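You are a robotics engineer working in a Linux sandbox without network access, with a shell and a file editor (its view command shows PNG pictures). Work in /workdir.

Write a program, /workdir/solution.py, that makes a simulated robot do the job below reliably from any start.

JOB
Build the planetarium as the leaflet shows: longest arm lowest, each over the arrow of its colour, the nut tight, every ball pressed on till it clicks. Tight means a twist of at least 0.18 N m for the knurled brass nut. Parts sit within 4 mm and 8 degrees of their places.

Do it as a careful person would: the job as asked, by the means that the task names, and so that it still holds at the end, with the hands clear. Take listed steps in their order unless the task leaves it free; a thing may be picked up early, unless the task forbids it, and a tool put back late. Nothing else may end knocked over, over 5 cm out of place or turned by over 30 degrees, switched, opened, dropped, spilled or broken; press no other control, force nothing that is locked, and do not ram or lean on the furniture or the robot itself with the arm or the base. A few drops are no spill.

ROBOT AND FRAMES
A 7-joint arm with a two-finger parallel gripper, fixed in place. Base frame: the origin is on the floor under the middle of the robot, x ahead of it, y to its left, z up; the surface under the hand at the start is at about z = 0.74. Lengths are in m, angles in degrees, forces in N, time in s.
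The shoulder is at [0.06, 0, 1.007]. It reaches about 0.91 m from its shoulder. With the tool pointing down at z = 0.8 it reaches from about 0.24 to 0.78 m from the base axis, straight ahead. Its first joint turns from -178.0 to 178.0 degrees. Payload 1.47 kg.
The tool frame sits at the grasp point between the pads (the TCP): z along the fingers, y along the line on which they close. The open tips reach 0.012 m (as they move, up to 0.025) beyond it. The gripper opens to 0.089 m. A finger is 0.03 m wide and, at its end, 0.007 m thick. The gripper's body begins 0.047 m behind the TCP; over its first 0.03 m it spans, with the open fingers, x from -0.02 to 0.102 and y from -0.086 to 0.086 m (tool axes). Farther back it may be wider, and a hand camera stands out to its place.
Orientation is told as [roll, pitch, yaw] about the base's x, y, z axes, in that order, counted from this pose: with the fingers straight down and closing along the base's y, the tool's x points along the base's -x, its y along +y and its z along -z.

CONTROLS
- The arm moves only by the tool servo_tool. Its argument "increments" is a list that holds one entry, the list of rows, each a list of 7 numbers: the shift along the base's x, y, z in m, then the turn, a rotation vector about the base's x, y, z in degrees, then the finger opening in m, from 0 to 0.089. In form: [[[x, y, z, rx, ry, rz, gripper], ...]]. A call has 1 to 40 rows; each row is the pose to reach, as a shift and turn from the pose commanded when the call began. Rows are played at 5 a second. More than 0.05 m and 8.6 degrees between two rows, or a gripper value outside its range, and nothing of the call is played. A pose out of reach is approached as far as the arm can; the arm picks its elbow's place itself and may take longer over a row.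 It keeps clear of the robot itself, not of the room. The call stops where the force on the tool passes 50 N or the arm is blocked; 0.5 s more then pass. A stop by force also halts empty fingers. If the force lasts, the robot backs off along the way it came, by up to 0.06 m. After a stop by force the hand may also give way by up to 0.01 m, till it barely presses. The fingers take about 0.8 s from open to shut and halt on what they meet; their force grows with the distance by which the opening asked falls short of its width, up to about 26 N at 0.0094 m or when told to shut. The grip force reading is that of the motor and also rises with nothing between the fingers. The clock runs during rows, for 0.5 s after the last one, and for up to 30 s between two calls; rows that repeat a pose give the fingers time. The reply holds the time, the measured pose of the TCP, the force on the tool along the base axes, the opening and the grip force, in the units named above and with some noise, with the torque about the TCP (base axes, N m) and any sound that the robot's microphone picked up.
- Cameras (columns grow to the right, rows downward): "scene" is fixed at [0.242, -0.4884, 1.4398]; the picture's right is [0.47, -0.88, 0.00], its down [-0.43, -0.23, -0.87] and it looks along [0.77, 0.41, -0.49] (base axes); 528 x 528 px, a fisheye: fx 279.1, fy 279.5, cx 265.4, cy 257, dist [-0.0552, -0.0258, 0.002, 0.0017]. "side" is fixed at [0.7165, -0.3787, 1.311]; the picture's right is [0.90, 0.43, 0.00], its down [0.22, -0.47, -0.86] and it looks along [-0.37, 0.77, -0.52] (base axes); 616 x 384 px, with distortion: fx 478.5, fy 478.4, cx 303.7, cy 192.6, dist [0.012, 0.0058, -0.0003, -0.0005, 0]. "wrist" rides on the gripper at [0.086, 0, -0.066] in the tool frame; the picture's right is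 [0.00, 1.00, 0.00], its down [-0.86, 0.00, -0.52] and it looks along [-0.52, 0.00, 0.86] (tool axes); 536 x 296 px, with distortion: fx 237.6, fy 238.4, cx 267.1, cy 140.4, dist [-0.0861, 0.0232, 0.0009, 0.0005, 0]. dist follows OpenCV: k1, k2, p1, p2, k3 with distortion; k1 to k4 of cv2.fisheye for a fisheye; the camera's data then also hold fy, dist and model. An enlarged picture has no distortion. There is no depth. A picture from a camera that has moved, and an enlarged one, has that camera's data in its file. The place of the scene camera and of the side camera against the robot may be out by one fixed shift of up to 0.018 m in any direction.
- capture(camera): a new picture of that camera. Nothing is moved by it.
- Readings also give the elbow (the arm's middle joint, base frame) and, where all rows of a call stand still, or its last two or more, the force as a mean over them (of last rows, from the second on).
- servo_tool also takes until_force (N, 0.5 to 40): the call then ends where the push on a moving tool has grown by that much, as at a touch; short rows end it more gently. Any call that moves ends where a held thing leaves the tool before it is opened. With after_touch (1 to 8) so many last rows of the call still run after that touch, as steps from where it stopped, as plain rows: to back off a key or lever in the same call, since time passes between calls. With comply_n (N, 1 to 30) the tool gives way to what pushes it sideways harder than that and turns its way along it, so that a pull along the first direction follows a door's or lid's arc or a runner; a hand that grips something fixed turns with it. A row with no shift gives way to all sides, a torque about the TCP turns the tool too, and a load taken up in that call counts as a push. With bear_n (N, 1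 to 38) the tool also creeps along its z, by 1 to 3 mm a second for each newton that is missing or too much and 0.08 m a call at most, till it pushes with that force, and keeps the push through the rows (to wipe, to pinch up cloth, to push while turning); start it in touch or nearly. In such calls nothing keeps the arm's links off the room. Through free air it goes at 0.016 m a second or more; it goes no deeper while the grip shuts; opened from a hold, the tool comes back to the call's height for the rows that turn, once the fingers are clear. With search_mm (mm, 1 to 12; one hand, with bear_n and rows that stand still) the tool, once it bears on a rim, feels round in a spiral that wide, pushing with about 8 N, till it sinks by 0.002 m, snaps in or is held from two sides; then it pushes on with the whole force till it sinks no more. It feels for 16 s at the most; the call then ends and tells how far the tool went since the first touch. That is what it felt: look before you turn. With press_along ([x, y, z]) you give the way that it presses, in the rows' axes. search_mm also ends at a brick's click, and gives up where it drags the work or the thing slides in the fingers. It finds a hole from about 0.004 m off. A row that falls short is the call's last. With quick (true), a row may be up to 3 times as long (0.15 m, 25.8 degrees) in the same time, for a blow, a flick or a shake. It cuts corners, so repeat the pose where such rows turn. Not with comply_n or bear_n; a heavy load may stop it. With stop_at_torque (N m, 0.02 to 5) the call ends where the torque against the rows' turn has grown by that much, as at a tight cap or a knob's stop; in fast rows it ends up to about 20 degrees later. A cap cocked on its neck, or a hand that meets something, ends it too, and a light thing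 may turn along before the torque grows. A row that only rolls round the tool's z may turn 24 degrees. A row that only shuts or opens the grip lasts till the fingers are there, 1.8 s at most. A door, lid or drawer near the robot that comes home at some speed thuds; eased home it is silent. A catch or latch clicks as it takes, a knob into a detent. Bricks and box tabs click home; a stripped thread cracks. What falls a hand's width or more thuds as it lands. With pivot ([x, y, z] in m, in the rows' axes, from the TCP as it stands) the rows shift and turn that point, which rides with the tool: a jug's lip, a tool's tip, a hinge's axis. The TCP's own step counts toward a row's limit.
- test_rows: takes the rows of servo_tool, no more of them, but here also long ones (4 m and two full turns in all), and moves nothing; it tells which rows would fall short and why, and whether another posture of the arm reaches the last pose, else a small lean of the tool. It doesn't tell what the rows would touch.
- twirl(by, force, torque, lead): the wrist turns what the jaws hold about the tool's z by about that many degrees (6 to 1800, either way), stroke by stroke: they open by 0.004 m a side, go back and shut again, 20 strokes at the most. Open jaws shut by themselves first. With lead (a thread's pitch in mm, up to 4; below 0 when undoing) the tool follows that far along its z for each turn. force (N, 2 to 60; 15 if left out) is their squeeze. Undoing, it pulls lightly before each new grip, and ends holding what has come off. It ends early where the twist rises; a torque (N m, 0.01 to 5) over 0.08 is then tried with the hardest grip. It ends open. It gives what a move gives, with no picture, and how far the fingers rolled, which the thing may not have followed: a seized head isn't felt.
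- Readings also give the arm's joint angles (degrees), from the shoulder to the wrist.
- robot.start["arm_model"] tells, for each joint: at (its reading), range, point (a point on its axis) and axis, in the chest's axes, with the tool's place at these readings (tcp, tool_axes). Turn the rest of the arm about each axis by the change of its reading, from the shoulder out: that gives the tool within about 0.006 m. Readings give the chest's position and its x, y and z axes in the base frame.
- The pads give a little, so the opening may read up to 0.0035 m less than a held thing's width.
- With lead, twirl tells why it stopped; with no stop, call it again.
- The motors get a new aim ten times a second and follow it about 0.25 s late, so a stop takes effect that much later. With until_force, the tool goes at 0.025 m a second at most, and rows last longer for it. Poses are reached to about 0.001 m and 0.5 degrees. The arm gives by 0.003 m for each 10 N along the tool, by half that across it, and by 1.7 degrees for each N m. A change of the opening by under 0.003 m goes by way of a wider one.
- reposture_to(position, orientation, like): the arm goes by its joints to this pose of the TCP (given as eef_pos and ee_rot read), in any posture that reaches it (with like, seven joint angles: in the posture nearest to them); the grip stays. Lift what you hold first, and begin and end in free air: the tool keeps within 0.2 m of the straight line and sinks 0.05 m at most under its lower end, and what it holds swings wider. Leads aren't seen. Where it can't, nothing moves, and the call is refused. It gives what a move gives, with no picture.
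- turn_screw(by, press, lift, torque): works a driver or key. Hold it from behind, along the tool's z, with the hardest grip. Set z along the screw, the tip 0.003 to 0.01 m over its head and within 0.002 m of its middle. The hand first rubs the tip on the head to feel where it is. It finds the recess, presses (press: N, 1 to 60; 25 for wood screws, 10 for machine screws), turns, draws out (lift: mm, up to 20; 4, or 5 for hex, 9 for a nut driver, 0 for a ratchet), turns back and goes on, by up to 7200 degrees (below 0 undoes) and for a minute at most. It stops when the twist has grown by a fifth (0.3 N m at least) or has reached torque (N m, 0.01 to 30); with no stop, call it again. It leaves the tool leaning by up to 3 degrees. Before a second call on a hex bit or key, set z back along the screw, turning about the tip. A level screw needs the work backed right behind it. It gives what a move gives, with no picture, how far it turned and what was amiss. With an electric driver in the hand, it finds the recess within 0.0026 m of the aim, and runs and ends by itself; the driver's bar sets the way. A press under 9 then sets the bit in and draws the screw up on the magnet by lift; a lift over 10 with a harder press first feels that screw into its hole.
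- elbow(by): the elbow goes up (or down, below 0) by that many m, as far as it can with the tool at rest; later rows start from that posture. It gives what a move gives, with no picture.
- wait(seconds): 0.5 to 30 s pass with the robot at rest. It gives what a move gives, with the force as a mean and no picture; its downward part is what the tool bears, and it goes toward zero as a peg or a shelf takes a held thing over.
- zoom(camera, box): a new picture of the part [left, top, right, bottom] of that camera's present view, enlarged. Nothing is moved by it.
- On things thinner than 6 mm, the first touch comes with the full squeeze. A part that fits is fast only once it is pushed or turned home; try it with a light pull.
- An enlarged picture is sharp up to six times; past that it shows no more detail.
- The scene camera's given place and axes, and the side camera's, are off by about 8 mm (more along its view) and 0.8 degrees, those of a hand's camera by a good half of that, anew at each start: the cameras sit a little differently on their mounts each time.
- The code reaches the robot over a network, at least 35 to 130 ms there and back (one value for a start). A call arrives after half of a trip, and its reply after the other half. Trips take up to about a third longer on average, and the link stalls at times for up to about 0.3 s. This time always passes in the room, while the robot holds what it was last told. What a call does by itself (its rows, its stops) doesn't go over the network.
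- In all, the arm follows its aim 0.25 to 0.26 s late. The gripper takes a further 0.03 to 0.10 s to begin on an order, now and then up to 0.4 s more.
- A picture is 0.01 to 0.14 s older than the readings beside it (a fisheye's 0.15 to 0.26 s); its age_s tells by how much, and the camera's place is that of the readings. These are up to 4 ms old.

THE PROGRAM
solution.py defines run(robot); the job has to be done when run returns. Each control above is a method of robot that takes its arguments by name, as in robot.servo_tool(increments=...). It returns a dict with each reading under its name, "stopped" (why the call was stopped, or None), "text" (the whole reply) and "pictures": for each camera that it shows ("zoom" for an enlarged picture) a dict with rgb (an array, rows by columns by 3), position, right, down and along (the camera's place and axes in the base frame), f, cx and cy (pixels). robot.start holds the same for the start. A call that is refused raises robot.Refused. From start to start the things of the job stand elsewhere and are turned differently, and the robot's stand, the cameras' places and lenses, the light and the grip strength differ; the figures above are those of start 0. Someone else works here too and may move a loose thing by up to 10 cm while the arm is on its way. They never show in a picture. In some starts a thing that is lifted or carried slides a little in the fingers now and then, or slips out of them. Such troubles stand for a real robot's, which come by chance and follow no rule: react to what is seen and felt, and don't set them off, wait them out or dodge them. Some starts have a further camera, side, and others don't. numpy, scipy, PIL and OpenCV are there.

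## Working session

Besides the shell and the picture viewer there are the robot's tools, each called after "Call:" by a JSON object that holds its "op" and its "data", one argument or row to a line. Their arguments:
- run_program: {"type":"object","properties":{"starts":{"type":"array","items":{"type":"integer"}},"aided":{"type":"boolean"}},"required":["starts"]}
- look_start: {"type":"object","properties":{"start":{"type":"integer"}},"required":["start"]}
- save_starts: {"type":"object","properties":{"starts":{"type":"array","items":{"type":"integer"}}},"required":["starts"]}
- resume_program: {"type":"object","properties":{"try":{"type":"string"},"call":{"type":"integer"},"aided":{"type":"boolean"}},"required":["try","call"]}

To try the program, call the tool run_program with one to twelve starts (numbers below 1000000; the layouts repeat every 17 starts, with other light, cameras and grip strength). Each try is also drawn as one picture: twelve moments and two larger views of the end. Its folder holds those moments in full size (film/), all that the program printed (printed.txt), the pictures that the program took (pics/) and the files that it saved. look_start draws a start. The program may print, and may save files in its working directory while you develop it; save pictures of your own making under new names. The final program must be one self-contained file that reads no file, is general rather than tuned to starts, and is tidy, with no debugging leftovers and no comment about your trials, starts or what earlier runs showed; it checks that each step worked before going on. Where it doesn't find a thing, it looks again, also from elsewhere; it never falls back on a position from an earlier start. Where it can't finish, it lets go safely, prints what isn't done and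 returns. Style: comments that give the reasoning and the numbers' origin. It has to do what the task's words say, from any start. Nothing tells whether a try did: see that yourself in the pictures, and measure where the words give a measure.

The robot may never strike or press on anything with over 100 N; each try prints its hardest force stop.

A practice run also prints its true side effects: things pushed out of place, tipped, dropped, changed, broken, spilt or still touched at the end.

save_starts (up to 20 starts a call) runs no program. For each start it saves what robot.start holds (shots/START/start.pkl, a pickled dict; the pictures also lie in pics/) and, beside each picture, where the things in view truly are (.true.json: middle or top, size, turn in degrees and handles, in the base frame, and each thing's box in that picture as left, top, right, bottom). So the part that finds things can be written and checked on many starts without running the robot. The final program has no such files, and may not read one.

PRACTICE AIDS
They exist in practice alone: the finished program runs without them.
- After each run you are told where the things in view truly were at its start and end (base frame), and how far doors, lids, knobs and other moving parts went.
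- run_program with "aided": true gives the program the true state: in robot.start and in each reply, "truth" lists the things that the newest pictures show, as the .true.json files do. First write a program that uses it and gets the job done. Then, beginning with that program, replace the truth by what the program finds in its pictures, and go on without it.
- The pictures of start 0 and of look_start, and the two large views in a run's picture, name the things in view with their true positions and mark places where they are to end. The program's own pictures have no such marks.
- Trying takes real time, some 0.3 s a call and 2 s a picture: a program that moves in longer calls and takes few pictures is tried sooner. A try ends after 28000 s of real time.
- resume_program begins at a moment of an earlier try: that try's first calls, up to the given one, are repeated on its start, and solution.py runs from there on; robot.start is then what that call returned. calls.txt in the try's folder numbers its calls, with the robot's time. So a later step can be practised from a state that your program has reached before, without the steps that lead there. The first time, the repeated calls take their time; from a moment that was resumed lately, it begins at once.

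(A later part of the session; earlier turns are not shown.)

```bash
cd /workdir && cat src/00_head.py src/10_geometry.py src/15_parts.py src/20_robot.py
```

```text
"""Builds the planetarium in the order of its leaflet.

Everything is found with the hand camera. Its mounting error is first measured on the
star chart's arrows. A sweep over the table then gives a map of the parts and of what is
in the way. Each part is looked at again just before it is gripped, measured in the hand,
and brought down on its place with a limit on the force.
"""
from itertools import product

import cv2
import numpy as np
from scipy import ndimage
from scipy.spatial.transform import Rotation

X, Y, Z = np.eye(3)


class Trouble(Exception):
    """A step did not work out; the message says which."""


# ------------------------------------------------------------------ geometry
# Lengths are in mm and angles in degrees; poses are 4 x 4 matrices.

def rot(vector):
    return Rotation.from_rotvec(np.radians(vector)).as_matrix()


def rotvec(matrix):
    return np.degrees(Rotation.from_matrix(matrix).as_rotvec())


def pose(turn=np.eye(3), place=(0, 0, 0)):
    T = np.eye(4)
    T[:3, :3], T[:3, 3] = turn, place
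    return T


def inverse(T):
    return pose(T[:3, :3].T, -T[:3, :3].T @ T[:3, 3])


def apply(T, points):
    return np.asarray(points, float) @ T[:3, :3].T + T[:3, 3]


def shifted(T, by):
    return pose(T[:3, :3], T[:3, 3] + by)


def norm(v):
    return np.linalg.norm(v, axis=-1)


def unit(v):
    return v / np.maximum(norm(v), 1e-12)[..., None]


def wrap(angle):
    return (angle + 180) % 360 - 180


def bearing(v):
    return np.degrees(np.arctan2(v[..., 1], v[..., 0]))


def heading(angle):
    a = np.radians(angle)
    return np.stack([np.cos(a), np.sin(a), np.zeros_like(a)], -1)


def angle_between(a, b):
    return np.degrees(np.arccos(np.clip((unit(a) * unit(b)).sum(-1), -1, 1)))


def tilt_of(T):
    return angle_between(T[:3, 2], Z)


def swing(a, b):
    """The shortest turn that takes direction a to direction b."""
    axis = np.cross(a, b)
    if norm(axis) < 1e-9:
        axis = np.cross(a, X if abs(unit(a)[0]) < 0.9 else Y)
    return rot(unit(axis) * angle_between(a, b))


def apart(A, B):
    """Distance and angle between two poses."""
    return norm(A[:3, 3] - B[:3, 3]), norm(rotvec(B[:3, :3] @ A[:3, :3].T))


def between(A, B, share):
    turn = rot(share * rotvec(B[:3, :3] @ A[:3, :3].T)) @ A[:3, :3]
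    return pose(turn, A[:3, 3] + share * (B[:3, 3] - A[:3, 3]))


def pointing_down(yaw, lean=0):
    """Tool axes with the camera on the side opposite to yaw. A positive lean swings
    the hand away from its camera's side, so that the camera looks more steeply down."""
    return rot(yaw * Z) @ rot(lean * Y) @ np.diag([-1., 1., -1.])


def circle(radius, z=0., x=0., y=0., n=48):
    return radius * heading(np.arange(n) * 360 / n) + (x, y, z)


def cylinder(radius, low, high, x=0., y=0.):
    return np.vstack([circle(radius, low, x, y), circle(radius, high, x, y)])


def corners(x0, x1, y0, y1, z0, z1):
    return np.array([[x, y, z] for x in (x0, x1) for y in (y0, y1) for z in (z0, z1)], float)


def beads(a, b, radius, spacing=None):
    """A rod as a row of spheres (x, y, z, radius), for clearance sums."""
    a, b = np.asarray(a, float), np.asarray(b, float)
    n = int(np.ceil(norm(b - a) / (spacing or radius))) + 1
    return with_radius(np.linspace(a, b, n), radius)


def with_radius(points, radius):
    points = np.atleast_2d(points)
    return np.column_stack([points, np.full(len(points), radius)])


def moved(T, spheres):
    return np.column_stack([apply(T, spheres[:, :3]), spheres[:, 3]])



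# ------------------------------------------------------------------ the kit
# Sizes were measured in enlarged pictures. A part has solids (convex point sets, whose
# outlines show in a picture), marks (polygons on its faces) and beads (for clearance).

ARMS = ("blue", "teal", "yellow", "orange", "red", "green", "white", "brown")   # longest first
ARROWS = ("green", "blue", "orange", "white", "teal", "red", "brown", "yellow")  # anticlockwise
RADIUS = {"sun": 24, "red": 9, "green": 11, "white": 10.5, "brown": 8, "moon": 6.5,     # in the leaflet's order
          "blue": 12.5, "teal": 13, "yellow": 16, "orange": 19}
CHART, COLLAR, POST_TOP = 18, 34, 138.5     # heights over the table
HUB = 12                                    # height of an arm's hub, and of the nut's rim
RISER = 7                                   # thickness of the rod that carries a pin
TRAY_FLOOR, TRAY_RIM = 6, 8.5

# A hue is the red and the blue share of a colour, in per cent; shadows hardly change it.
# These were measured with the white balance that gives the arrows the hues listed here.
ARROW_HUE = {"green": (27.7, 23.6), "blue": (23.6, 48.7), "orange": (54.6, 14), "white": (38, 27.6),
             "teal": (21.5, 36), "red": (60.3, 17.4), "brown": (48, 19.8), "yellow": (48.4, 13)}
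ARM_HUE = {"blue": (25, 47), "teal": (24.5, 35), "yellow": (49, 12.7), "orange": (54, 15),
           "red": (65, 14), "green": (26, 22.4), "white": (38.3, 27.3), "brown": (50, 17.5)}
# The balls are patterned, so each has a range of hues.
BALL_HUE = {"sun": ((56, 10), (61, 5)), "orange": ((45, 21), (57.5, 11)), "yellow": ((50.3, 12), (52, 10)),
            "teal": ((25.5, 34), (20, 37)), "blue": ((26.5, 43), (24.4, 46.5)), "green": ((23, 36), (27, 21)),
            "white": ((39.3, 26.5), (41, 24.5)), "red": ((61, 16.5), (67.5, 12.2)),
            "brown": ((48.8, 19.2), (52, 16)), "moon": ((37.8, 28.7), (36.5, 30.2))}
WOOD, SLATE, PAPER = (43.8, 22.5), (36.3, 31.7), (38.2, 27.8)


class Part:
    """top is the radius and height of the circle by which a part is known from above."""
    pose = None         # on the table or on the model
    grip = None         # in the tool frame, while it is held
    seated = False
    oriented = False    # whether it has been seen which way a ball's stub points
    length = 0          # of an arm's beam
    merit, leads = 1., ()           # how surely it was seen, and where else it may be
    ruled_out = np.empty((0, 4))    # spheres in which a close look did not find it
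    shapes, marks = (), ()
    roughness = 0.7     # how far its edges may lie off those of the model, in a good fit

    def solids(self, eye):
        return self.shapes

    def cover(self, eye):
        """What of it hides other things."""
        return self.solids(eye)

    def spheres(self):
        return moved(self.pose, self.beads)

    def height(self, turn):
        """Of its origin, when it touches level ground in that attitude."""
        return -(np.vstack(self.shapes) @ turn[2]).min()

    def holds(self):
        """Where it can be pinched: cost, point, closing direction, width, and how far past the point the tips go."""
        radius, height = self.top
        return [(0, 0.6 * height * Z, heading(yaw), 2 * radius, 6) for yaw in range(0, 180, 15)]


class Chart(Part):
    """The base: origin on the table under the post, x towards the green arrow."""
    name = "star chart"
    arrow = np.array([[56.96, -14.27, CHART], [83.26, 0, CHART], [56.96, 14.27, CHART]])
    beads = with_radius(np.vstack([circle(r, 7, n=r // 2) for r in (22, 37, 52, 67, 80)]), 12)

    def __init__(self):
        self.marks = [self.arrow @ rot(45 * k * Z).T for k in range(8)]


class Post(Part):
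    name = "post"
    shapes = (cylinder(22, CHART, 26), cylinder(14, CHART, COLLAR),
              corners(-5, 5, -5, 5, COLLAR, 126.4), cylinder(4, 126, POST_TOP))
    beads = np.vstack([beads((0, 0, COLLAR), (0, 0, 123), 7, 4), beads((0, 0, 128), (0, 0, POST_TOP - 3), 4),
                       with_radius(circle(13, 24, n=10), 10)])

    def __init__(self, chart):
        self.chart = chart

    @property
    def pose(self):
        return self.chart.pose


class Arm(Part):
    """Origin in the middle of the hub's underside, x along the beam."""

    def __init__(self, colour):
        self.name, self.colour, self.level = colour + " arm", colour, ARMS.index(colour)
        self.length, self.hue, self.top = 146 - 15 * self.level, ARM_HUE[colour], (14, HUB)
        self.arrow = 45 * ARROWS.index(colour)
        # The risers bring all planets' pins to one height. A pin is given by its foot.
        self.pins = {colour: np.array([self.length, 0, 100. - HUB * self.level])}
        hub, beam = cylinder(14, 0, HUB), corners(10, self.length + 5, -5, 5, 1, 7)
        self.shapes = [hub, beam]
        self.beads = [with_radius(circle(8, 6, n=10), 6.5)]
        self.beads += [beads((14, y, 4), (self.length + 3, y, 4), 3.5, 5) for y in (-2, 2)]
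        if colour == "green":
            self.pins["moon"] = np.array([self.length, 29, 44.])
            self.shapes.append(corners(self.length - 5, self.length + 5, 0, 34, 1, 7))
            self.beads.append(beads((self.length, 0, 4), (self.length, 30, 4), 5.3, 4))
        for x, y, z in self.pins.values():
            self.shapes += [cylinder(RISER / 2, 7, z, x, y),
                            np.vstack([cylinder(1.75, z, z + 4.8, x, y), circle(0.8, z + 6, x, y)])]
            self.beads.append(beads((x, y, 7), (x, y, z + 3), 3.8))
        self.beads = np.vstack(self.beads)
        # The square hole is cut so that the arm points along its arrow.
        self.marks = [circle(5.2 * 2 ** 0.5, HUB, n=4) @ rot((45 - self.arrow) * Z).T]

    def holds(self):
        """The hub is best: it gives the deepest hold, and a push from the post goes straight through it.
        The others are for an arm that lies far out, among other things or on its side."""
        holds = [(abs(turn) / 60, 8 * Z, heading(90 + turn), 28, 6.8) for turn in (0, 20, -20, 40, -40)]
        holds += [(1, (r, 0, 6), Y, 10, 5) for r in (47, 31, 70, 96, 125) if r < self.length - 4]
        holds += [(2, (x, y, min(z - 1, 24)), heading(turn), RISER, 6) for x, y, z in self.pins.values()
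                  for turn in range(0, 180, 30)]
        return holds + [(1, (0, 0, 6), Z, HUB, 10)]


class Nut(Part):
    """Origin in the middle of its underside."""
    name, hue, top, roughness = "nut", ((51.3, 12), (55, 7.6)), (15, HUB), 1.6     # it is fluted
    pins = {"sun": np.array([0, 0, 19.5])}
    shapes = (cylinder(14.7, 0, HUB), cylinder(6, HUB, 19.5), cylinder(1.75, 19.5, 24.5))
    beads = np.vstack([with_radius(circle(8.5, 6, n=10), 7), with_radius((0, 0, 18), 7)])


class Ring(Part):
    """Origin in the middle of its underside."""
    name, hue, top = "ring", (43, 22.5), (28, 4)
    shapes = (cylinder(28, 0, 4),)
    marks = (circle(16.5, 4),)
    beads = with_radius(circle(24, 2, n=30), 4.5)


class Ball(Part):
    """Origin at the centre; the stub with the hole points along -z, once that has been seen."""

    def __init__(self, colour):
        self.colour, self.radius, self.hue = colour, RADIUS[colour], BALL_HUE[colour]
        self.top = (self.radius, 0)
        self.name = colour if colour in ("sun", "moon") else colour + " planet"
        self.depth = np.sqrt(self.radius ** 2 - 25) + 4     # from the centre to the stub's end
        self.shapes = [cylinder(5, -self.depth, 4 - self.depth)]
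        self.beads = np.array([[0, 0, 0, self.radius], [0, 0, 4 - self.depth, 5]])
        self.flange = []
        if colour == "yellow":                              # has a flange for the ring
            self.flange = [(18.5, 4, 60, -2)]
            self.shapes.append(cylinder(18.5, -5, -3))
            self.top = (17.5, 0)
            self.beads = np.vstack([self.beads, with_radius(circle(15.5, -4, n=16), 3)])

    def solids(self, eye):
        share = (self.radius / norm(eye)) ** 2
        limb = circle(self.radius * np.sqrt(1 - share), n=72) @ swing(Z, eye).T + share * eye
        return [limb] + self.shapes if self.oriented else [limb]

    def height(self, turn):
        return max(self.radius, super().height(turn))

    def holds(self):
        """The fingers close across the stub's axis, so that leaning the hand can right the ball."""
        radius, below = self.flange[0][:2] if self.flange else (self.radius, 0)
        level = np.cross(Z, self.pose[2, :3])
        ways = [heading(yaw) for yaw in range(0, 180, 15)] if norm(level) < 0.17 else [
            rot(turn * self.pose[2, :3]) @ unit(level) for turn in (0, 8, -8)]
        return [(3 * abs(way[2]), -below * Z, way, 2 * radius, min(0.5 * self.radius + 3, 10)) for way in ways]


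class Tray(Part):
    """A shallow tray; origin on the table under its middle, x along its longer side."""

    def __init__(self, name, width, pegs):
        self.name, self.half = name, np.array([145, width / 2])
        x, y = self.half
        self.marks = [np.array([[-x, -y, 8], [x, -y, 8], [x, y, 8], [-x, y, 8]])]
        self.beads = np.reshape([[(x, y, 8, 6.5), (x, y, 17, 2.5)] for x, y in pegs], (-1, 4))


class Leaflet(Part):
    """Origin in the middle of its lower edge; it leans back along y."""
    name = "leaflet"
    slope = np.array([0, np.cos(np.radians(62)), np.sin(np.radians(62))])
    marks = (np.array([-205 * X, 205 * X, 205 * X + 300 * slope, -205 * X + 300 * slope]),)
    beads = with_radius(np.arange(-210, 211, 15)[:, None] * X + 12 * np.cross(slope, X), 15)
    beads = (beads + np.outer(np.arange(10, 311, 15), [*slope, 0])[:, None]).reshape(-1, 4)

    def cover(self, eye):
        return [self.marks[0] * (1.06, 1, 1)]


class Cloth(Part):
    pose = np.eye(4)

    def __init__(self, name, spheres):
        self.name, self.beads = name, spheres

# ------------------------------------------------------------------ the robot

OPEN = 89.
# The hand camera's nominal place in the tool frame (columns: right, down, along).
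MOUNT = pose(rot(-31.09 * Y) @ rot(90 * Z), (86.4, 0, -66.3))


def finger_reach(gap):
    """How far the tips lie beyond the TCP: each finger swings on 55 mm links,
    which gives the stated 12 mm when open and 25 mm at most."""
    return np.sqrt(55 ** 2 - (gap / 2 - 9) ** 2) - 30


def hand_boxes(gap):
    """The hand as boxes (x0, x1, y0, y1, z0, z1) in the tool frame, from the stated
    sizes and from pictures of it. The first four are the fingers."""
    g, tip = gap / 2, finger_reach(gap)
    elbow = 54 + 0.36 * gap
    side = [(-16, 16, g, g + 7, tip - 42, tip), (-10, 10, g + 7, g + 14, tip - 42, tip - 11),
            (-17, 17, min(g, 14), g + 22, -60, tip - 40), (-17, 17, g + 22, g + 36, -70, tip - 52),
            (-10, 10, 40, elbow, -100, tip - 58)]
    boxes = [b for x0, x1, y0, y1, z0, z1 in side
             for b in ((x0, x1, y0, y1, z0, z1), (x0, x1, -y1, -y0, z0, z1))]
    return np.array(boxes + [
        (-22, 31, -53, 53, -77, -47), (-38, 38, -53, 53, -150, -77),     # body
        (-57, -25, -19, 19, -118, -76),                                  # box on its back
        (68, 104, -16, 16, -86, -48),                                    # camera
        (55, 75, -7, 7, -106, -78), (35, 55, -7, 7, -125, -95),          # its stick
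        (-48, 48, -55, 55, -290, -150)], float)                          # wrist


class Chain:
    """The arm's kinematics, from robot.start, for many postures at once."""

    def __init__(self, start):
        model = start["arm_model"]
        chest = pose(np.array(start["chest axes"]).T, 1000 * np.array(start["chest position"]))
        self.points = apply(chest, 1000 * np.array(model["point"]))
        self.axes = unit(np.array(model["axis"]) @ chest[:3, :3].T)
        self.at = np.array(model["at"], float)
        self.tool = chest @ pose(rot(rotvec(np.array(model["tool_axes"]).T)),
                                 1000 * np.array(model["tcp"]))
        self.shoulder = self.points[0]
        # Plans keep 10 degrees off every stop. They also keep the elbow bent and the
        # wrist short of straight, where the joints would have to race.
        self.low, self.high = np.array(model["range"], float).T + [[10], [-10]]
        self.low[3], self.low[5] = 28, 8

    def forward(self, joints):
        """Tool poses, and each joint's point and axis."""
        n = len(joints)
        R, p = np.tile(np.eye(3), (n, 1, 1)), np.zeros((n, 3))
        points, axes = np.empty((n, 7, 3)), np.empty((n, 7, 3))
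        for j, (point, axis) in enumerate(zip(self.points, self.axes)):
            points[:, j], axes[:, j] = R @ point + p, R @ axis
            R = R @ rot((joints[:, j] - self.at[j])[:, None] * axis)
            p = points[:, j] - R @ point
        T = np.tile(np.eye(4), (n, 1, 1))
        T[:, :3, :3], T[:, :3, 3] = R, p
        return T @ self.tool, points, axes

    def solve(self, goals, near=None):
        """Joint angles for each tool pose, with the elbow as upright as may be,
        and whether the pose is reached."""
        goals = np.asarray(goals).reshape(-1, 4, 4)
        if near is None:
            q = np.tile([0., 10, 0, 100, 0, 70, 0], (len(goals), 1))
            q[:, 0] = bearing(goals[:, :3, 3] - 250 * goals[:, :3, 2] - self.shoulder)
            upright = np.array([swing(T[:3, 2], -Z) @ T[:3, 0] for T in goals])
            q[:, 6] = wrap(q[:, 0] - bearing(upright))
        else:
            q = np.broadcast_to(near, (len(goals), 7))
        q = np.clip(q, self.low, self.high)
        for step in range(36):
            T, points, axes = self.forward(q)
            # 4 mm count as much as one degree.
            miss = np.hstack([(goals[:, :3, 3] - T[:, :3, 3]) / 4,
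                              rotvec(goals[:, :3, :3] @ T[:, :3, :3].transpose(0, 2, 1))])
            J = np.concatenate([np.cross(axes, T[:, None, :3, 3] - points) * np.pi / 720, axes], 2)
            slope = (J @ miss[..., None])[..., 0]
            pull = 3e-3 if step < 26 else 0
            slope[:, 2] -= pull * q[:, 2]
            held = ((q <= self.low) & (slope < 0)) | ((q >= self.high) & (slope > 0))
            damping = 2e-3 + 1e4 * held + pull * (np.arange(7) == 2)
            H = J @ J.transpose(0, 2, 1) + damping[:, :, None] * np.eye(7)
            change = np.linalg.solve(H, slope[..., None])[..., 0]
            change /= np.maximum(1, np.abs(change).max(1, keepdims=True) / 20)
            q = np.clip(q + change, self.low, self.high)
        return q, norm(miss) < 0.15

    @staticmethod
    def strain(joints):
        """0 for an easy posture; grows with a swung elbow, a stretched arm or a flat wrist."""
        q = np.atleast_2d(joints)
        return (np.abs(q[:, 2]) / 40 + np.maximum(0, 45 - q[:, 3]) / 20
                + np.maximum(0, 25 - q[:, 5]) / 15 + np.maximum(0, np.abs(q[:, 6]) - 140) / 40
                + np.maximum(0, q[:, 3] - 160) / 15)


class Hand:
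    """The robot's controls, in absolute poses."""

    def __init__(self, robot):
        self.robot = robot
        self.chain = Chain(robot.start)
        self.heard = ""
        self.note(robot.start)
        self.aim = self.pose.copy()     # what the robot takes to be the commanded pose
        self.opening = OPEN

    def note(self, reply):
        turn = Rotation.from_euler("xyz", reply["ee_rot"], degrees=True).as_matrix()
        self.pose = pose(turn @ pointing_down(0), 1000 * np.array(reply["eef_pos"]))
        self.joints = np.array(reply["joint angles"], float)
        self.gap = 1000 * reply["finger_gap"]
        self.force = np.array(reply.get("mean force", reply["force"]), float)
        self.stopped = reply["stopped"] or ""
        self.text = reply["text"]
        self.heard += self.text.partition("heard:")[2].partition("\n")[0]

    def heard_snap(self):
        return "snap" in self.heard or "click" in self.heard

    def rows(self, poses):
        return [[[*map(float, (T[:3, 3] - self.aim[:3, 3]) / 1000),
                  *map(float, rotvec(T[:3, :3] @ self.aim[:3, :3].T)),
                  float(self.opening / 1000)] for T in poses]]

    def play(self, poses, opening=None, rest=1, **options):
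        """Go through the poses, five a second. False if the robot stopped short."""
        if opening is not None:
            self.opening = float(np.clip(opening, 0, OPEN))
        poses = list(poses) + [poses[-1]] * rest
        while poses:
            # A row is a turn from the call's start, so a call stays well under half a turn.
            far = [i for i, T in enumerate(poses) if apart(self.aim, T)[1] > 165]
            count = min([40] + far)
            now, poses = poses[:count], poses[count:]
            self.note(self.robot.servo_tool(increments=self.rows(now), **options))
            short = self.stopped or "out of reach" in self.text
            if short or "bear_n" in options:
                self.aim = self.pose.copy()
                return not short
            self.aim = now[-1].copy()
        return True

    def line(self, goal, step=20., opening=None, rest=1, **options):
        """A straight move, step mm a row."""
        distance, angle = apart(self.aim, goal)
        n = max(1, int(np.ceil(max(distance / step, angle / 7))))
        poses = [between(self.aim, goal, (i + 1) / n) for i in range(n)]
        return self.play(poses, opening, rest, **options)

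    def reposture(self, goal, joints):
        """Go by the joints. A wide swing is made in parts, as the robot allows 0.2 m off the chord."""
        count = int(np.abs(joints - self.joints)[0] / 70) + 1
        postures = np.linspace(self.joints, joints, count + 1)[1:]
        for T, like in zip([*self.chain.forward(postures)[0][:-1], goal], postures):
            angles = Rotation.from_matrix(T[:3, :3] @ pointing_down(0)).as_euler("xyz", degrees=True)
            try:
                self.note(self.robot.reposture_to(position=(T[:3, 3] / 1000).tolist(),
                                                  orientation=angles.tolist(), like=like.tolist()))
            except self.robot.Refused:
                return False
            log("  reposture", self.joints, np.abs(like - self.joints).max())
            self.aim = self.pose.copy() if self.stopped else T.copy()
            if self.stopped:
                return False
        return True

    def grip(self, opening):
        return self.play([self.aim], opening, rest=2)

    def twirl(self, **how):
        self.note(self.robot.twirl(**how))
        self.aim, self.opening = self.pose.copy(), self.gap

    def settle(self, goal, within, tries=6):
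        """The joints stick and slip by some 0.5 mm at the tool, so close in on the
        goal by its reading; within is the sideways error that will do."""
        for _ in range(tries):
            miss = goal[:3, 3] - self.pose[:3, 3]
            distance, angle = apart(self.pose, goal)
            if norm(miss[:2]) < within and distance < within + 0.8 and angle < 0.5:
                return True
            self.trim(0.7)
            self.line(goal, 5)
        return False

    def trim(self, share):
        """At rest in free air, a steady gap between aim and reading is an error of the aim."""
        self.aim = between(self.aim, self.pose, share)

    def wait(self, seconds=0.5):
        self.note(self.robot.wait(seconds=seconds))

    def reaches(self, poses):
        """The robot's own verdict on a path."""
        picks = np.unique(np.linspace(0, len(poses) - 1, min(len(poses), 12)).round().astype(int))
        try:
            reply = self.robot.test_rows(increments=self.rows([poses[i] for i in picks]))
        except self.robot.Refused:
            return True
        return "would fall short" not in reply["text"]
```

```bash
cd /workdir && cat src/30_room.py src/40_camera.py
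```

```text
# ------------------------------------------------------------------ clearance and paths

class Room:
    """What is known to stand on the table, as spheres, and how far the hand keeps from it."""

    def __init__(self, hand):
        self.hand = hand
        self.table = 740.       # as stated; measured once the star chart is found
        self.fog = 150.         # until the table is mapped, anything might stand this high
        self.trays = []
        self.things = {}        # name: anything with a spheres() method
        self.load = None        # spheres of the held part, in the tool frame
        foot = hand.chain.shoulder * (1, 1, 0)
        self.column = beads(foot + 700 * Z, foot + 1020 * Z, 75, 40)

    def spheres(self, skip=()):
        return np.vstack([self.column] + [t.spheres() for name, t in self.things.items()
                                          if name not in skip and t.pose is not None])

    def ground(self, points):
        """The height of the table or tray under each point."""
        points = np.asarray(points, float)
        height = np.full(points.shape[:-1], self.table)
        for tray in self.trays:
            inward = (tray.half - np.abs(apply(inverse(tray.pose), points)[..., :2])).min(-1)
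            height = height + np.where(inward > 7, TRAY_FLOOR, TRAY_RIM) * (inward > -1.5)
        return height

    def clearance(self, poses, gap, skip=(), load=None, tips=0., horizon=30.):
        """For each tool pose, the least distance of hand and load to anything (up to
        horizon). The fingertips may come nearer to the floor by tips."""
        poses = np.asarray(poses).reshape(-1, 4, 4)
        boxes = hand_boxes(gap)
        middle, half = (boxes[:, ::2] + boxes[:, 1::2]) / 2, (boxes[:, 1::2] - boxes[:, ::2]) / 2
        points = np.vstack([corners(*b) for b in boxes]) @ poses[:, :3, :3].transpose(0, 2, 1)
        points += poses[:, None, :3, 3]
        height = points[..., 2] - self.ground(points) - self.fog
        height[:, :16] += tips
        least = np.minimum(height.min(1), horizon)
        spheres = self.spheres(skip)
        for i, T in enumerate(poses):
            local = (spheres[:, :3] - T[:3, 3]) @ T[:3, :3]
            near = (np.abs(local - (23, 0, -132)) - spheres[:, 3:] < np.add((81, 87, 158), horizon)).all(1)
            if near.any():
                beyond = np.abs(local[near, None] - middle) - half
                distance = norm(np.maximum(beyond, 0)) + np.minimum(beyond.max(-1), 0)
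                least[i] = min(least[i], (distance.min(1) - spheres[near, 3]).min())
            if load is not None:
                low, high = load[:, :3].min(0), load[:, :3].max(0)
                reach = spheres[:, 3:] + load[:, 3].max() + horizon
                near = ((local > low - reach) & (local < high + reach)).all(1)
                if near.any():
                    distance = norm(local[near, None] - load[:, :3]) - load[:, 3] - spheres[near, 3:]
                    least[i] = min(least[i], distance.min())
                world = apply(T, load[:, :3])
                least[i] = min(least[i], (world[:, 2] - load[:, 3] - self.ground(world) - self.fog).min())
        return least

    def arm_clearance(self, joints):
        """The same for the forearm and wrist links, which are about 100 mm thick."""
        points = self.hand.chain.forward(np.atleast_2d(joints))[1]
        share = np.linspace(0.3, 1, 5)[:, None]
        links = points[:, 3, None] * (1 - share) + points[:, 5, None] * share
        spheres = self.spheres()[len(self.column):]
        spheres = spheres[spheres[:, 2] + spheres[:, 3] > self.table + 60]
        least = links[..., 2].min(1) - self.table
        if len(spheres):
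            least = np.minimum(least, (norm(links[:, :, None] - spheres[:, :3]) - spheres[:, 3]).min((1, 2)))
        return least - 70

    def raised(self, T, joints, height):
        """The pose lifted to a height, and drawn in as far as the reach there demands."""
        if T[2, 3] >= height - 5:
            return T, joints
        inward = unit((self.hand.chain.shoulder - T[:3, 3]) * (1, 1, 0))
        tries = [shifted(T, (height - T[2, 3]) * Z + d * inward) for d in (0, 15, 30, 50, 75, 110, -30, -60)]
        q, ok = self.hand.chain.solve(tries, joints)
        return (tries[ok.argmax()], q[ok.argmax()]) if ok.any() else (None, None)

    def passes(self, legs, gap, load, ends):
        """Whether straight legs keep 20 mm from everything. Less will do straight over an end
        that is itself closer; ends are given as (pose, clearance)."""
        for A, B in legs:
            path = np.array(straight(A, B))
            need = np.full(len(path), 20.)
            for end, room in ends:
                way = path[:, :3, 3] - end[:3, 3]
                need = np.minimum(need, min(room, 6) - 2 + 0.02 * norm(way) + 0.3 * norm(way[:, :2]))
            if (self.clearance(path, gap, load=load, horizon=20) < need).any():
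                return False
        return True

    def way_out(self, T, gap, load):
        """The corners of a way from a pose to one with open air over it: a short rise and
        a level move, if it is under a beam of the model. None if there is no such way."""
        room = self.clearance(T, gap, load=load)[0]
        if self.passes([(T, shifted(T, 220 * Z))], gap, load, [(T, room)]):
            return []
        for far in (20, 45, 75, 110, 160):
            found = []
            for up in (0, 10, 25):
                A = shifted(T, up * Z)
                for B in (shifted(A, far * heading(yaw)) for yaw in range(0, 360, 24)):
                    if self.clearance(straight(B, shifted(B, 220 * Z))[::2], gap, load=load, horizon=8).min() > min(room + up, 7):
                        rooms = self.clearance(straight(T, A) + straight(A, B, 5), gap, load=load, horizon=15)
                        if rooms.min() > min(room - 0.5, 3):
                            found.append((rooms.mean(), A, B))
            for _, A, B in sorted(found, key=lambda entry: -entry[0])[:4]:
                if (self.hand.chain.solve([B, shifted(B, 40 * Z)])[1].all()
                        and self.passes([(B, shifted(B, 220 * Z))], gap, load, [(B, self.clearance(B, gap, load=load)[0])])):
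                    return [A, B]
        return None

    def route(self, goal, joints, gap, by_joints):
        """The lowest clear way to the goal, as the pose to rise to, the pose to sink from and
        the posture there. A crossing by the joints is less exact than rows and keeps 35 mm."""
        hand, load = self.hand, self.load
        ends = [(T, self.clearance(T, g, load=load)[0]) for T, g in ((hand.aim, hand.gap), (goal, gap))]
        tops = []
        # The fingers take their new opening only once the hand is up.
        for (T, _), q, g in zip(ends, (hand.joints, joints), (hand.gap, max(gap, hand.gap))):
            heights = [T[2, 3]] + [h for h in self.table + np.arange(80, 401, 40) if h > T[2, 3] + 15]
            tops.append([(A, qa) for A, qa in (self.raised(T, q, height) for height in heights)
                         if A is not None and self.passes([(T, A)], g, load, ends)])
        for (A, qa), (B, qb) in sorted(product(*tops), key=lambda pair: pair[0][0][2, 3] + pair[1][0][2, 3]):
            if by_joints:
                crossing = hand.chain.forward(np.linspace(qa, qb, int(np.abs(qb - qa).max() / 2.5) + 2))[0]
                clear = all(self.clearance(some, hand.gap, load=load, horizon=40).min() >= 35
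                            for some in (crossing[[0, -1]], crossing[::5], crossing))
            else:
                clear = self.passes([(A, B)], max(gap, hand.gap), load, ends)
            if clear:
                return A, B, qb
        return None

    def travel(self, goal, opening=None, rest=2):
        """Bring the hand to a pose, with that opening if it is empty.
        False if there is no way or the move was stopped."""
        hand = self.hand
        opening = opening if self.load is None else None
        out, into = self.way_out(hand.aim, hand.gap, self.load), self.way_out(goal, opening or hand.gap, self.load)
        if into is None:
            log("no way into", goal[:3, 3])
            return False
        if out or into:
            log("  ways", [T[:3, 3] - hand.aim[:3, 3] for T in out or []], [T[:3, 3] - goal[:3, 3] for T in into])
        stops = into[::-1] + [goal]
        return (all(hand.line(T, 10, until_force=8) for T in out or []) and self.cross(stops[0], opening, rest)
                and all(hand.line(T, 10, rest=rest, until_force=8) for T in stops[1:]))

    def cross(self, goal, opening, rest):
        hand = self.hand
        joints, ok = hand.chain.solve(goal)
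        near, near_ok = hand.chain.solve(goal, hand.joints)
        if near_ok[0] and (not ok[0] or hand.chain.strain(near)[0] < hand.chain.strain(joints)[0] + 0.7):
            joints, ok = near, near_ok
        if not ok[0]:
            log("no IK for", goal[:3, 3])
            return False
        # In straight moves the elbow drifts and the wrist can't unwind, so long ones go by the joints.
        swivel = np.abs(joints[0] - hand.joints)
        far = swivel[[0, 2, 4]].max() > 35 or swivel[6] > 130 or apart(hand.aim, goal)[0] > 300
        step = 45 if self.load is None else 36
        for by_joints in (far, not far):
            way = self.route(goal, joints[0], opening or hand.gap, by_joints)
            if way is None:
                continue
            A, B, posture = way
            up, down = paced(hand.aim, A, step), paced(B, goal, step) or [goal]
            # The arm rounds off corners, so it pauses before it sinks among things.
            over = paced(A, B, step) + [B] * (B[2, 3] > goal[2, 3] + 5)
            if by_joints:
                if up and not hand.play(up, rest=0):
                    return False
                if hand.reposture(B, posture):
                    return hand.play(down, opening, rest)
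                if hand.stopped:
                    return False
            elif hand.reaches(up + over + down):
                if up and opening not in (None, hand.opening):
                    return hand.play(up, rest=0) and hand.play(over + down, opening, rest)
                return hand.play(up + up[-1:] + over + down, opening, rest)
        log("no way to", goal[:3, 3])
        return False


def straight(A, B, step=12):
    distance, angle = apart(A, B)
    shares = np.linspace(0, 1, int(max(distance / step, angle / 3)) + 2)
    if angle < 1e-6:
        return [shifted(A, share * (B - A)[:3, 3]) for share in shares]
    return [between(A, B, share) for share in shares]


def paced(A, B, step):
    """Rows from one pose to another, within the robot's limits per row and eased at both ends."""
    distance, angle = apart(A, B)
    if distance < 0.01 and angle < 0.01:
        return []
    n = int(np.ceil(max(distance / step, angle / 8) + 1))
    speed = np.minimum(1, np.minimum(np.arange(n) + 1, n - np.arange(n)) / 2)
    return [between(A, B, share) for share in np.cumsum(speed) / speed.sum()]


# ------------------------------------------------------------------ the hand camera

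class View:
    """An undistorted picture, with the hand's state when it was taken."""

    def __init__(self, camera, picture):
        self.source = camera
        self.rgb = np.ascontiguousarray(picture["rgb"])
        self.height, self.width = self.rgb.shape[:2]
        self.f, self.centre = picture["f"], np.array([picture["cx"], picture["cy"]])
        axes = rot(rotvec(np.array([picture[k] for k in ("right", "down", "along")]).T))
        self.told = pose(axes, 1000 * np.array(picture["position"])) @ inverse(MOUNT)
        self.gap = camera.hand.gap

    @property
    def tool(self):
        bias = self.source.bias
        return pose(rot(-bias[3:]) @ self.told[:3, :3], self.told[:3, 3] - bias[:3])

    @property
    def eye(self):
        return self.tool @ self.source.mount

    def project(self, points):
        """Pixels of points given in the camera's frame."""
        return self.centre + self.f * points[..., :2] / np.maximum(points[..., 2:], 5)

    def pixels(self, points):
        return self.project(apply(inverse(self.eye), points))

    def inside(self, pixels, margin=0):
        return ((pixels >= margin) & (pixels <= (self.width - 1 - margin, self.height - 1 - margin))).all(-1)

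    def on_plane(self, pixels, height):
        eye = self.eye
        rays = np.concatenate([(pixels - self.centre) / self.f, np.ones_like(pixels[..., :1])], -1) @ eye[:3, :3].T
        return eye[:3, 3] + rays * ((height - eye[2, 3]) / np.minimum(rays[..., 2], -0.05))[..., None]

    def depths(self, things=(), grow=1.5):
        """For each pixel, how near the fingers or any of the things come in front of the camera."""
        seen = inverse(self.eye)
        bodies = [apply(inverse(self.source.mount), corners(*box)) for box in hand_boxes(self.gap)[:6]]
        for thing in things:
            C = seen @ thing.pose if thing.grip is None else inverse(self.source.mount) @ thing.grip
            bodies += [apply(C, solid) for solid in thing.cover(inverse(C)[:3, 3])]
        depth = np.full((self.height, self.width), 1e4, np.float32)
        for body in sorted(bodies, key=lambda b: -b[:, 2].min()):
            near, pixels = body[:, 2].min(), self.project(body)
            if body[:, 2].max() > 10 and (pixels.max(0) > 0).all() and (pixels.min(0) < (self.width, self.height)).all():
                hull = cv2.convexHull(pixels.round().astype(np.int32))
                cv2.fillConvexPoly(depth, hull, float(near))
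                width = 2 * grow * self.f / max(body[:, 2].mean(), 60)
                cv2.polylines(depth, [hull], True, float(near), max(1, int(width)))
        return depth

    def outline(self, part, C):
        """Points on the edges that the part shows when its pose in the camera's frame is C,
        and the outward normal of each in the picture."""
        union = np.zeros((self.height, self.width), np.uint8)
        loops = []
        for solid in part.solids(inverse(C)[:3, 3]):
            pixels = self.project(apply(C, solid))
            hull = cv2.convexHull(pixels.astype(np.float32), returnPoints=False)[:, 0]
            cv2.fillConvexPoly(union, (16 * pixels[hull]).round().astype(np.int32), 1, shift=4)
            loops.append((solid[hull], True))
        points, normals = [np.empty((0, 3))], [np.empty((0, 2))]
        for loop, silhouette in loops + [(mark, False) for mark in part.marks]:
            pixels = self.project(apply(C, loop))
            sides = np.roll(pixels, -1, 0) - pixels
            along = np.concatenate([[0], np.cumsum(norm(sides))])
            at = np.arange(1, min(along[-1], 2e4), 3.)
            side = np.searchsorted(along, at) - 1
            share = ((at - along[side]) / norm(sides[side]))[:, None]
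            p = loop[side] * (1 - share) + np.roll(loop, -1, 0)[side] * share
            n = unit(sides[side])[:, ::-1] * (1, -1)
            uv = self.project(apply(C, p))
            n *= np.sign(((uv - pixels.mean(0)) * n).sum(1))[:, None]
            keep = self.inside(uv, 5)
            if silhouette:
                keep &= sample(union, uv + 2.5 * n, cv2.INTER_NEAREST) == 0
            elif len(loop) < 8:         # corners blur
                keep &= np.minimum(at - along[side], along[side + 1] - at) > 3
            points.append(p[keep])
            normals.append(n[keep])
        return np.vstack(points), np.vstack(normals)

    def nearest_edge(self, pixels, normals, reach):
        """How far along each normal the best edge lies, and its contrast. A change of hue
        counts more than one of brightness, which shadows make too."""
        steps = np.arange(-reach - 2, reach + 2.1, 0.5)
        grid = pixels[:, None] + steps[:, None] * normals[:, None]
        across = normals[:, None, ::-1] * (1, -1)
        image = self.rgb.astype(np.float32)
        profile = sum(sample(image, grid + k * across) for k in (-1, 0, 1)) / 3
        change, level = profile[:, 5:] - profile[:, :-5], (profile[:, 5:] + profile[:, :-5]) / 2
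        shade = (change * unit(level + 8)).sum(-1)
        contrast = np.sqrt(6 * (change ** 2).sum(-1) - 5 * shade ** 2 + 1e-9) / np.sqrt(norm(level) + 30)
        middles = (steps[5:] + steps[:-5]) / 2
        best = (contrast * (1 - 0.3 * (middles / reach) ** 2))[:, 1:-1].argmax(1) + 1
        a, b, c = (contrast[np.arange(len(best)), best + k] for k in (-1, 0, 1))
        offset = middles[best] + 0.25 * np.clip((a - c) / np.minimum(a - 2 * b + c, -1e-6), -2, 2)
        return offset, b * ((b >= a * 0.97) & (b >= c * 0.97))

    def gradients(self, blur):
        """The squares xx, xy and yy of the picture's relative change per pixel, hue counting most."""
        image = cv2.GaussianBlur(np.log(self.rgb + np.float32(8)), (0, 0), blur)
        gy, gx = np.gradient(2.5 * image - 1.5 * image.mean(-1, keepdims=True), axis=(0, 1))
        return np.stack([(gx * gx).mean(-1), (gx * gy).mean(-1), (gy * gy).mean(-1)], -1)

    def plan(self, image, corner, shape, scale, height):
        """The picture, or an image of its size, redrawn as a map of a level plane
        (columns along x, rows along y, scale mm a pixel)."""
        seen = inverse(self.eye)
        K = np.array([[self.f, 0, self.centre[0]], [0, self.f, self.centre[1]], [0, 0, 1]])
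        H = K @ np.column_stack([scale * seen[:3, :2], apply(seen, (*corner[:2], height))])
        return cv2.warpPerspective(image, H, shape[::-1], flags=cv2.INTER_LINEAR | cv2.WARP_INVERSE_MAP)


def sample(image, pixels, how=cv2.INTER_LINEAR):
    """The image's values at any array of pixel positions."""
    flat = np.asarray(pixels, np.float32).reshape(-1, 2)
    grid = np.resize(flat, (len(flat) // 1000 + 1, 1000, 2)) if len(flat) else np.zeros((1, 1, 2), np.float32)
    values = cv2.remap(image, grid, None, how, borderMode=cv2.BORDER_REPLICATE)
    return values.reshape(-1, *image.shape[2:])[:len(flat)].reshape(pixels.shape[:-1] + image.shape[2:])


def edge_strength(gradients, pixels, normals, faint):
    """0 to 1 for how clearly an edge with that normal runs through each pixel."""
    (nx, ny), (xx, xy, yy) = np.moveaxis(normals, -1, 0), np.moveaxis(sample(gradients, pixels), -1, 0)
    across = xx * nx * nx + 2 * xy * nx * ny + yy * ny * ny
    return across / (across + 5 * (xx + yy - across) + faint ** 2)


def snap(part, T, view, reach):
    """The pose, shifted on the level by up to reach mm (an arm's end swings by half that),
    at which the part's outline lies best on the edges in a view."""
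    points, normals = view.outline(part, inverse(view.eye) @ T)
    if len(points) < 8:
        return T
    thin = len(points) // 120 + 1
    gradients = view.gradients(max(0.8, 0.7 * view.f / norm(T[:3, 3] - view.eye[:3, 3])))
    shifts = np.pad(grid(reach, 1.).reshape(-1, 2), ((0, 0), (0, 1)))
    best = (-1, T)
    for turn in np.degrees(np.linspace(-1, 1, 7) * reach / 2 / part.length) if isinstance(part, Arm) else [0]:
        turned = pose(rot(turn * Z) @ T[:3, :3], T[:3, 3])
        pixels = view.pixels(apply(turned, points[::thin]) + shifts[:, None])
        score = edge_strength(gradients, pixels, normals[::thin], 0.03).mean(1) - 0.05 * norm(shifts) / reach
        if score.max() > best[0]:
            best = score.max(), shifted(turned, shifts[score.argmax()])
    return best[1]


def match_edges(part, views, placed, sigma, slack, others=()):
    """Fit a part's edges to pictures. placed(x, view) gives the part's pose in the camera's
    frame for the unknowns x, which are expected within sigma; slack is how many mm the
    edges may be out at first. Returns x and the share of the edges that was found."""
    sigma = np.asarray(sigma, float)
    x = np.zeros(len(sigma))
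    depths = [view.depths(others) for view in views]
    share = 0.
    for narrowing in (1, 0.7, 0.45, 0.3, 0.15, 0, 0):
        slopes, misses, weights, scales = [], [], [], []
        for view, depth in zip(views, depths):
            C = placed(x, view)
            points, normals = view.outline(part, C)
            seen = apply(C, points)
            clear = sample(depth, view.project(seen), cv2.INTER_NEAREST) > seen[:, 2] + 3
            if clear.sum() < 8:
                continue
            points, normals, pixels = points[clear], normals[clear], view.project(seen[clear])
            zoom = view.f / seen[clear, 2].mean()
            reach = max(2.5, part.roughness * zoom, narrowing * slack * zoom)
            offset, contrast = view.nearest_edge(pixels, normals, round(2 * reach) / 2)
            slopes.append(np.column_stack([((view.project(apply(placed(x + 0.01 * e, view), points)) - pixels)
                                            * normals).sum(1) / 0.01 for e in np.eye(len(x))]))
            misses.append(offset)
            weights.append(np.clip(contrast / 1.5 - 0.3, 0, 1))
            scales.append(np.full(len(offset), reach / 4))
        if not slopes:
            return x, 0.
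        J, miss, weight, scale = map(np.concatenate, (slopes, misses, weights, scales))
        step = np.zeros(len(x))
        for k in (3, 2, 1.4, 1, 1):
            # Neighbouring points err together: about ten count as one independent reading.
            w = 0.1 * weight / (scale ** 2 + ((miss - J @ step) / k) ** 2)
            step = np.linalg.solve(J.T @ (w[:, None] * J) + np.diag(sigma ** -2), J.T @ (w * miss) - x / sigma ** 2)
        x = x + step
        share = np.mean((weight > 0.3) & (np.abs(miss - J @ step) < 2 * scale))
    return x, share


def nudged(T, x, axes=np.eye(3)):
    """The pose shifted by x[:3] and turned about its origin by x[3:], both in the given axes."""
    return pose(rot(axes @ x[3:6]) @ T[:3, :3], T[:3, 3] + axes @ x[:3])


def fit(part, T, views, sigma, slack, others=(), axes=np.eye(3)):
    """Refine the pose of a part that stands still while the views are taken."""
    seen = {view: inverse(view.eye) for view in views}
    x, share = match_edges(part, views, lambda x, view: seen[view] @ nudged(T, x, axes), sigma, slack, others)
    return nudged(T, x, axes), share


def fit_in_hand(part, grip, view, sigma, slack, axes):
    """Refine the pose of the held part in the tool frame."""
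    seen = inverse(view.source.mount)
    x, share = match_edges(part, [view], lambda x, view: seen @ nudged(grip, x, axes), sigma, slack)
    return nudged(grip, x, axes), share


def directions(spacing, about=Z, within=180):
    """Evenly spread directions, about spacing degrees apart, in a cone."""
    share = (1 - np.cos(np.radians(within))) / 2
    k = np.arange(int(41253 * share / spacing ** 2)) + 0.5
    z = 1 - 2 * share * k / len(k)
    return (heading(137.508 * k) * np.sqrt(1 - z ** 2)[:, None] + z[:, None] * Z) @ swing(Z, about).T


def stub_evidence(ball, view, centre, ways, others=()):
    """For each way in which a ball's stub might point (in the camera's frame, like the centre):
    the mm of its outline that show as edges in the view, less those that should and don't."""
    zoom = view.f / centre[2]
    gradients = view.gradients(max(0.8, 0.3 * zoom))
    depths, eye = view.depths(others), unit(-centre)
    evidence = []
    for way in np.array_split(ways[:, None], len(ways) // 1500 + 1):
        aside = unit(np.cross(way, eye + 1e-6))
        nearer, facing = np.cross(aside, way), way @ eye
        pieces = []     # points from the centre, their stretch of outline, whether the stub itself shows them
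        for radius, out, n, faces in [(5, ball.depth, 24, 0), (2.2, ball.depth, 12, 0.3)] + ball.flange:
            cos, sin = heading(np.arange(n) * 360 / n).T[:2, :, None]
            shown = (facing > faces) | ((sin.T > 0) & (faces == 0))
            pieces.append((out * way + radius * (cos * aside + sin * nearer),
                           (cos * nearer - sin * aside) * 2 * np.pi * radius / n, shown))
        for side in (5, -5):
            points = (ball.depth - np.arange(0.5, 4)[:, None]) * way + side * aside
            pieces.append((points, way + 0 * points, np.ones(points.shape[:2], bool)))
        points, stretch, shown = (np.concatenate(part, 1) for part in zip(*pieces))
        # The ball hides what is behind it, and its own limb proves nothing.
        sight = unit(centre + points)
        off_limb = norm(np.cross(centre, sight)) - ball.radius
        shown &= (off_limb > 0.7) | ((off_limb < -0.7) & ((points * sight).sum(-1) < 0))
        pixels = view.project(centre + points)
        shown &= view.inside(pixels, 2) & (sample(depths, pixels, cv2.INTER_NEAREST) > centre[2] + points[..., 2])
        tangent = (view.project(centre + points + stretch) - pixels) / zoom
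        strength = edge_strength(gradients, pixels, unit(tangent)[..., ::-1] * (1, -1), 0.17 / zoom)
        evidence.append((shown * norm(tangent) * (strength - 0.4)).sum(1))
    return np.concatenate(evidence)


class Camera:
    def __init__(self, hand):
        self.hand = hand
        self.lens = {k: v for k, v in hand.robot.start["pictures"]["wrist"].items() if k != "rgb"}
        self.size = np.array(hand.robot.start["pictures"]["wrist"]["rgb"].shape[1::-1])
        self.mount, self.balance = MOUNT, np.ones(3)
        self.biases, self.bias = [], np.zeros(6)

    def take(self, box=None):
        box = (0, 0, *self.size) if box is None else box
        reply = self.hand.robot.zoom(camera="wrist", box=[int(b) for b in box])
        view = View(self, reply["pictures"]["zoom"])
        # A picture's stated place is finer and fresher than the last move's reading,
        # but lies off it by a constant, which is averaged out here.
        T = self.hand.pose
        self.biases.append([*(view.told - T)[:3, 3], *rotvec(view.told[:3, :3] @ T[:3, :3].T)])
        self.bias = np.median(self.biases, 0)
        return view

    def raw_pixels(self, points, tool):
        """Where points lie in the camera's own, distorted picture."""
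        seen = apply(inverse(tool @ self.mount), points)
        flat = np.clip(seen[..., :2] / np.maximum(seen[..., 2:], 5), -1.5, 1.5)
        r2, lens = (flat ** 2).sum(-1, keepdims=True), self.lens
        flat *= 1 + lens["dist"][0] * r2 + lens["dist"][1] * r2 ** 2
        return flat * lens["f"] + (lens["cx"], lens["cy"])

    def frame(self, points, margin):
        """An enlarged picture that holds the points, with a margin in mm round them."""
        points = np.atleast_2d(points)
        pixels = self.raw_pixels(points, self.hand.pose)
        distance = norm(points - apply(self.hand.pose, self.mount[:3, 3])).min()
        low, high = pixels.min(0), pixels.max(0)
        # Enlarging more than six times shows nothing more.
        half = self.size / 2 * np.clip(((high - low + 2 * margin * self.lens["f"] / distance) / self.size).max(), 1 / 6, 1)
        middle = np.clip((low + high) / 2, half, self.size - half)
        return self.take(np.concatenate([middle - half, middle + half]).round())

    def viewpoint(self, target, distance, yaw, lean, up=10, right=0):
        """The tool pose that has the target so many degrees off the picture's middle."""
        R = pointing_down(yaw, lean)
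        ray = self.mount[:3, :3] @ unit(np.array([np.tan(np.radians(right)), -np.tan(np.radians(up)), 1]))
        return pose(R, target - R @ (self.mount[:3, 3] + distance * ray))
```

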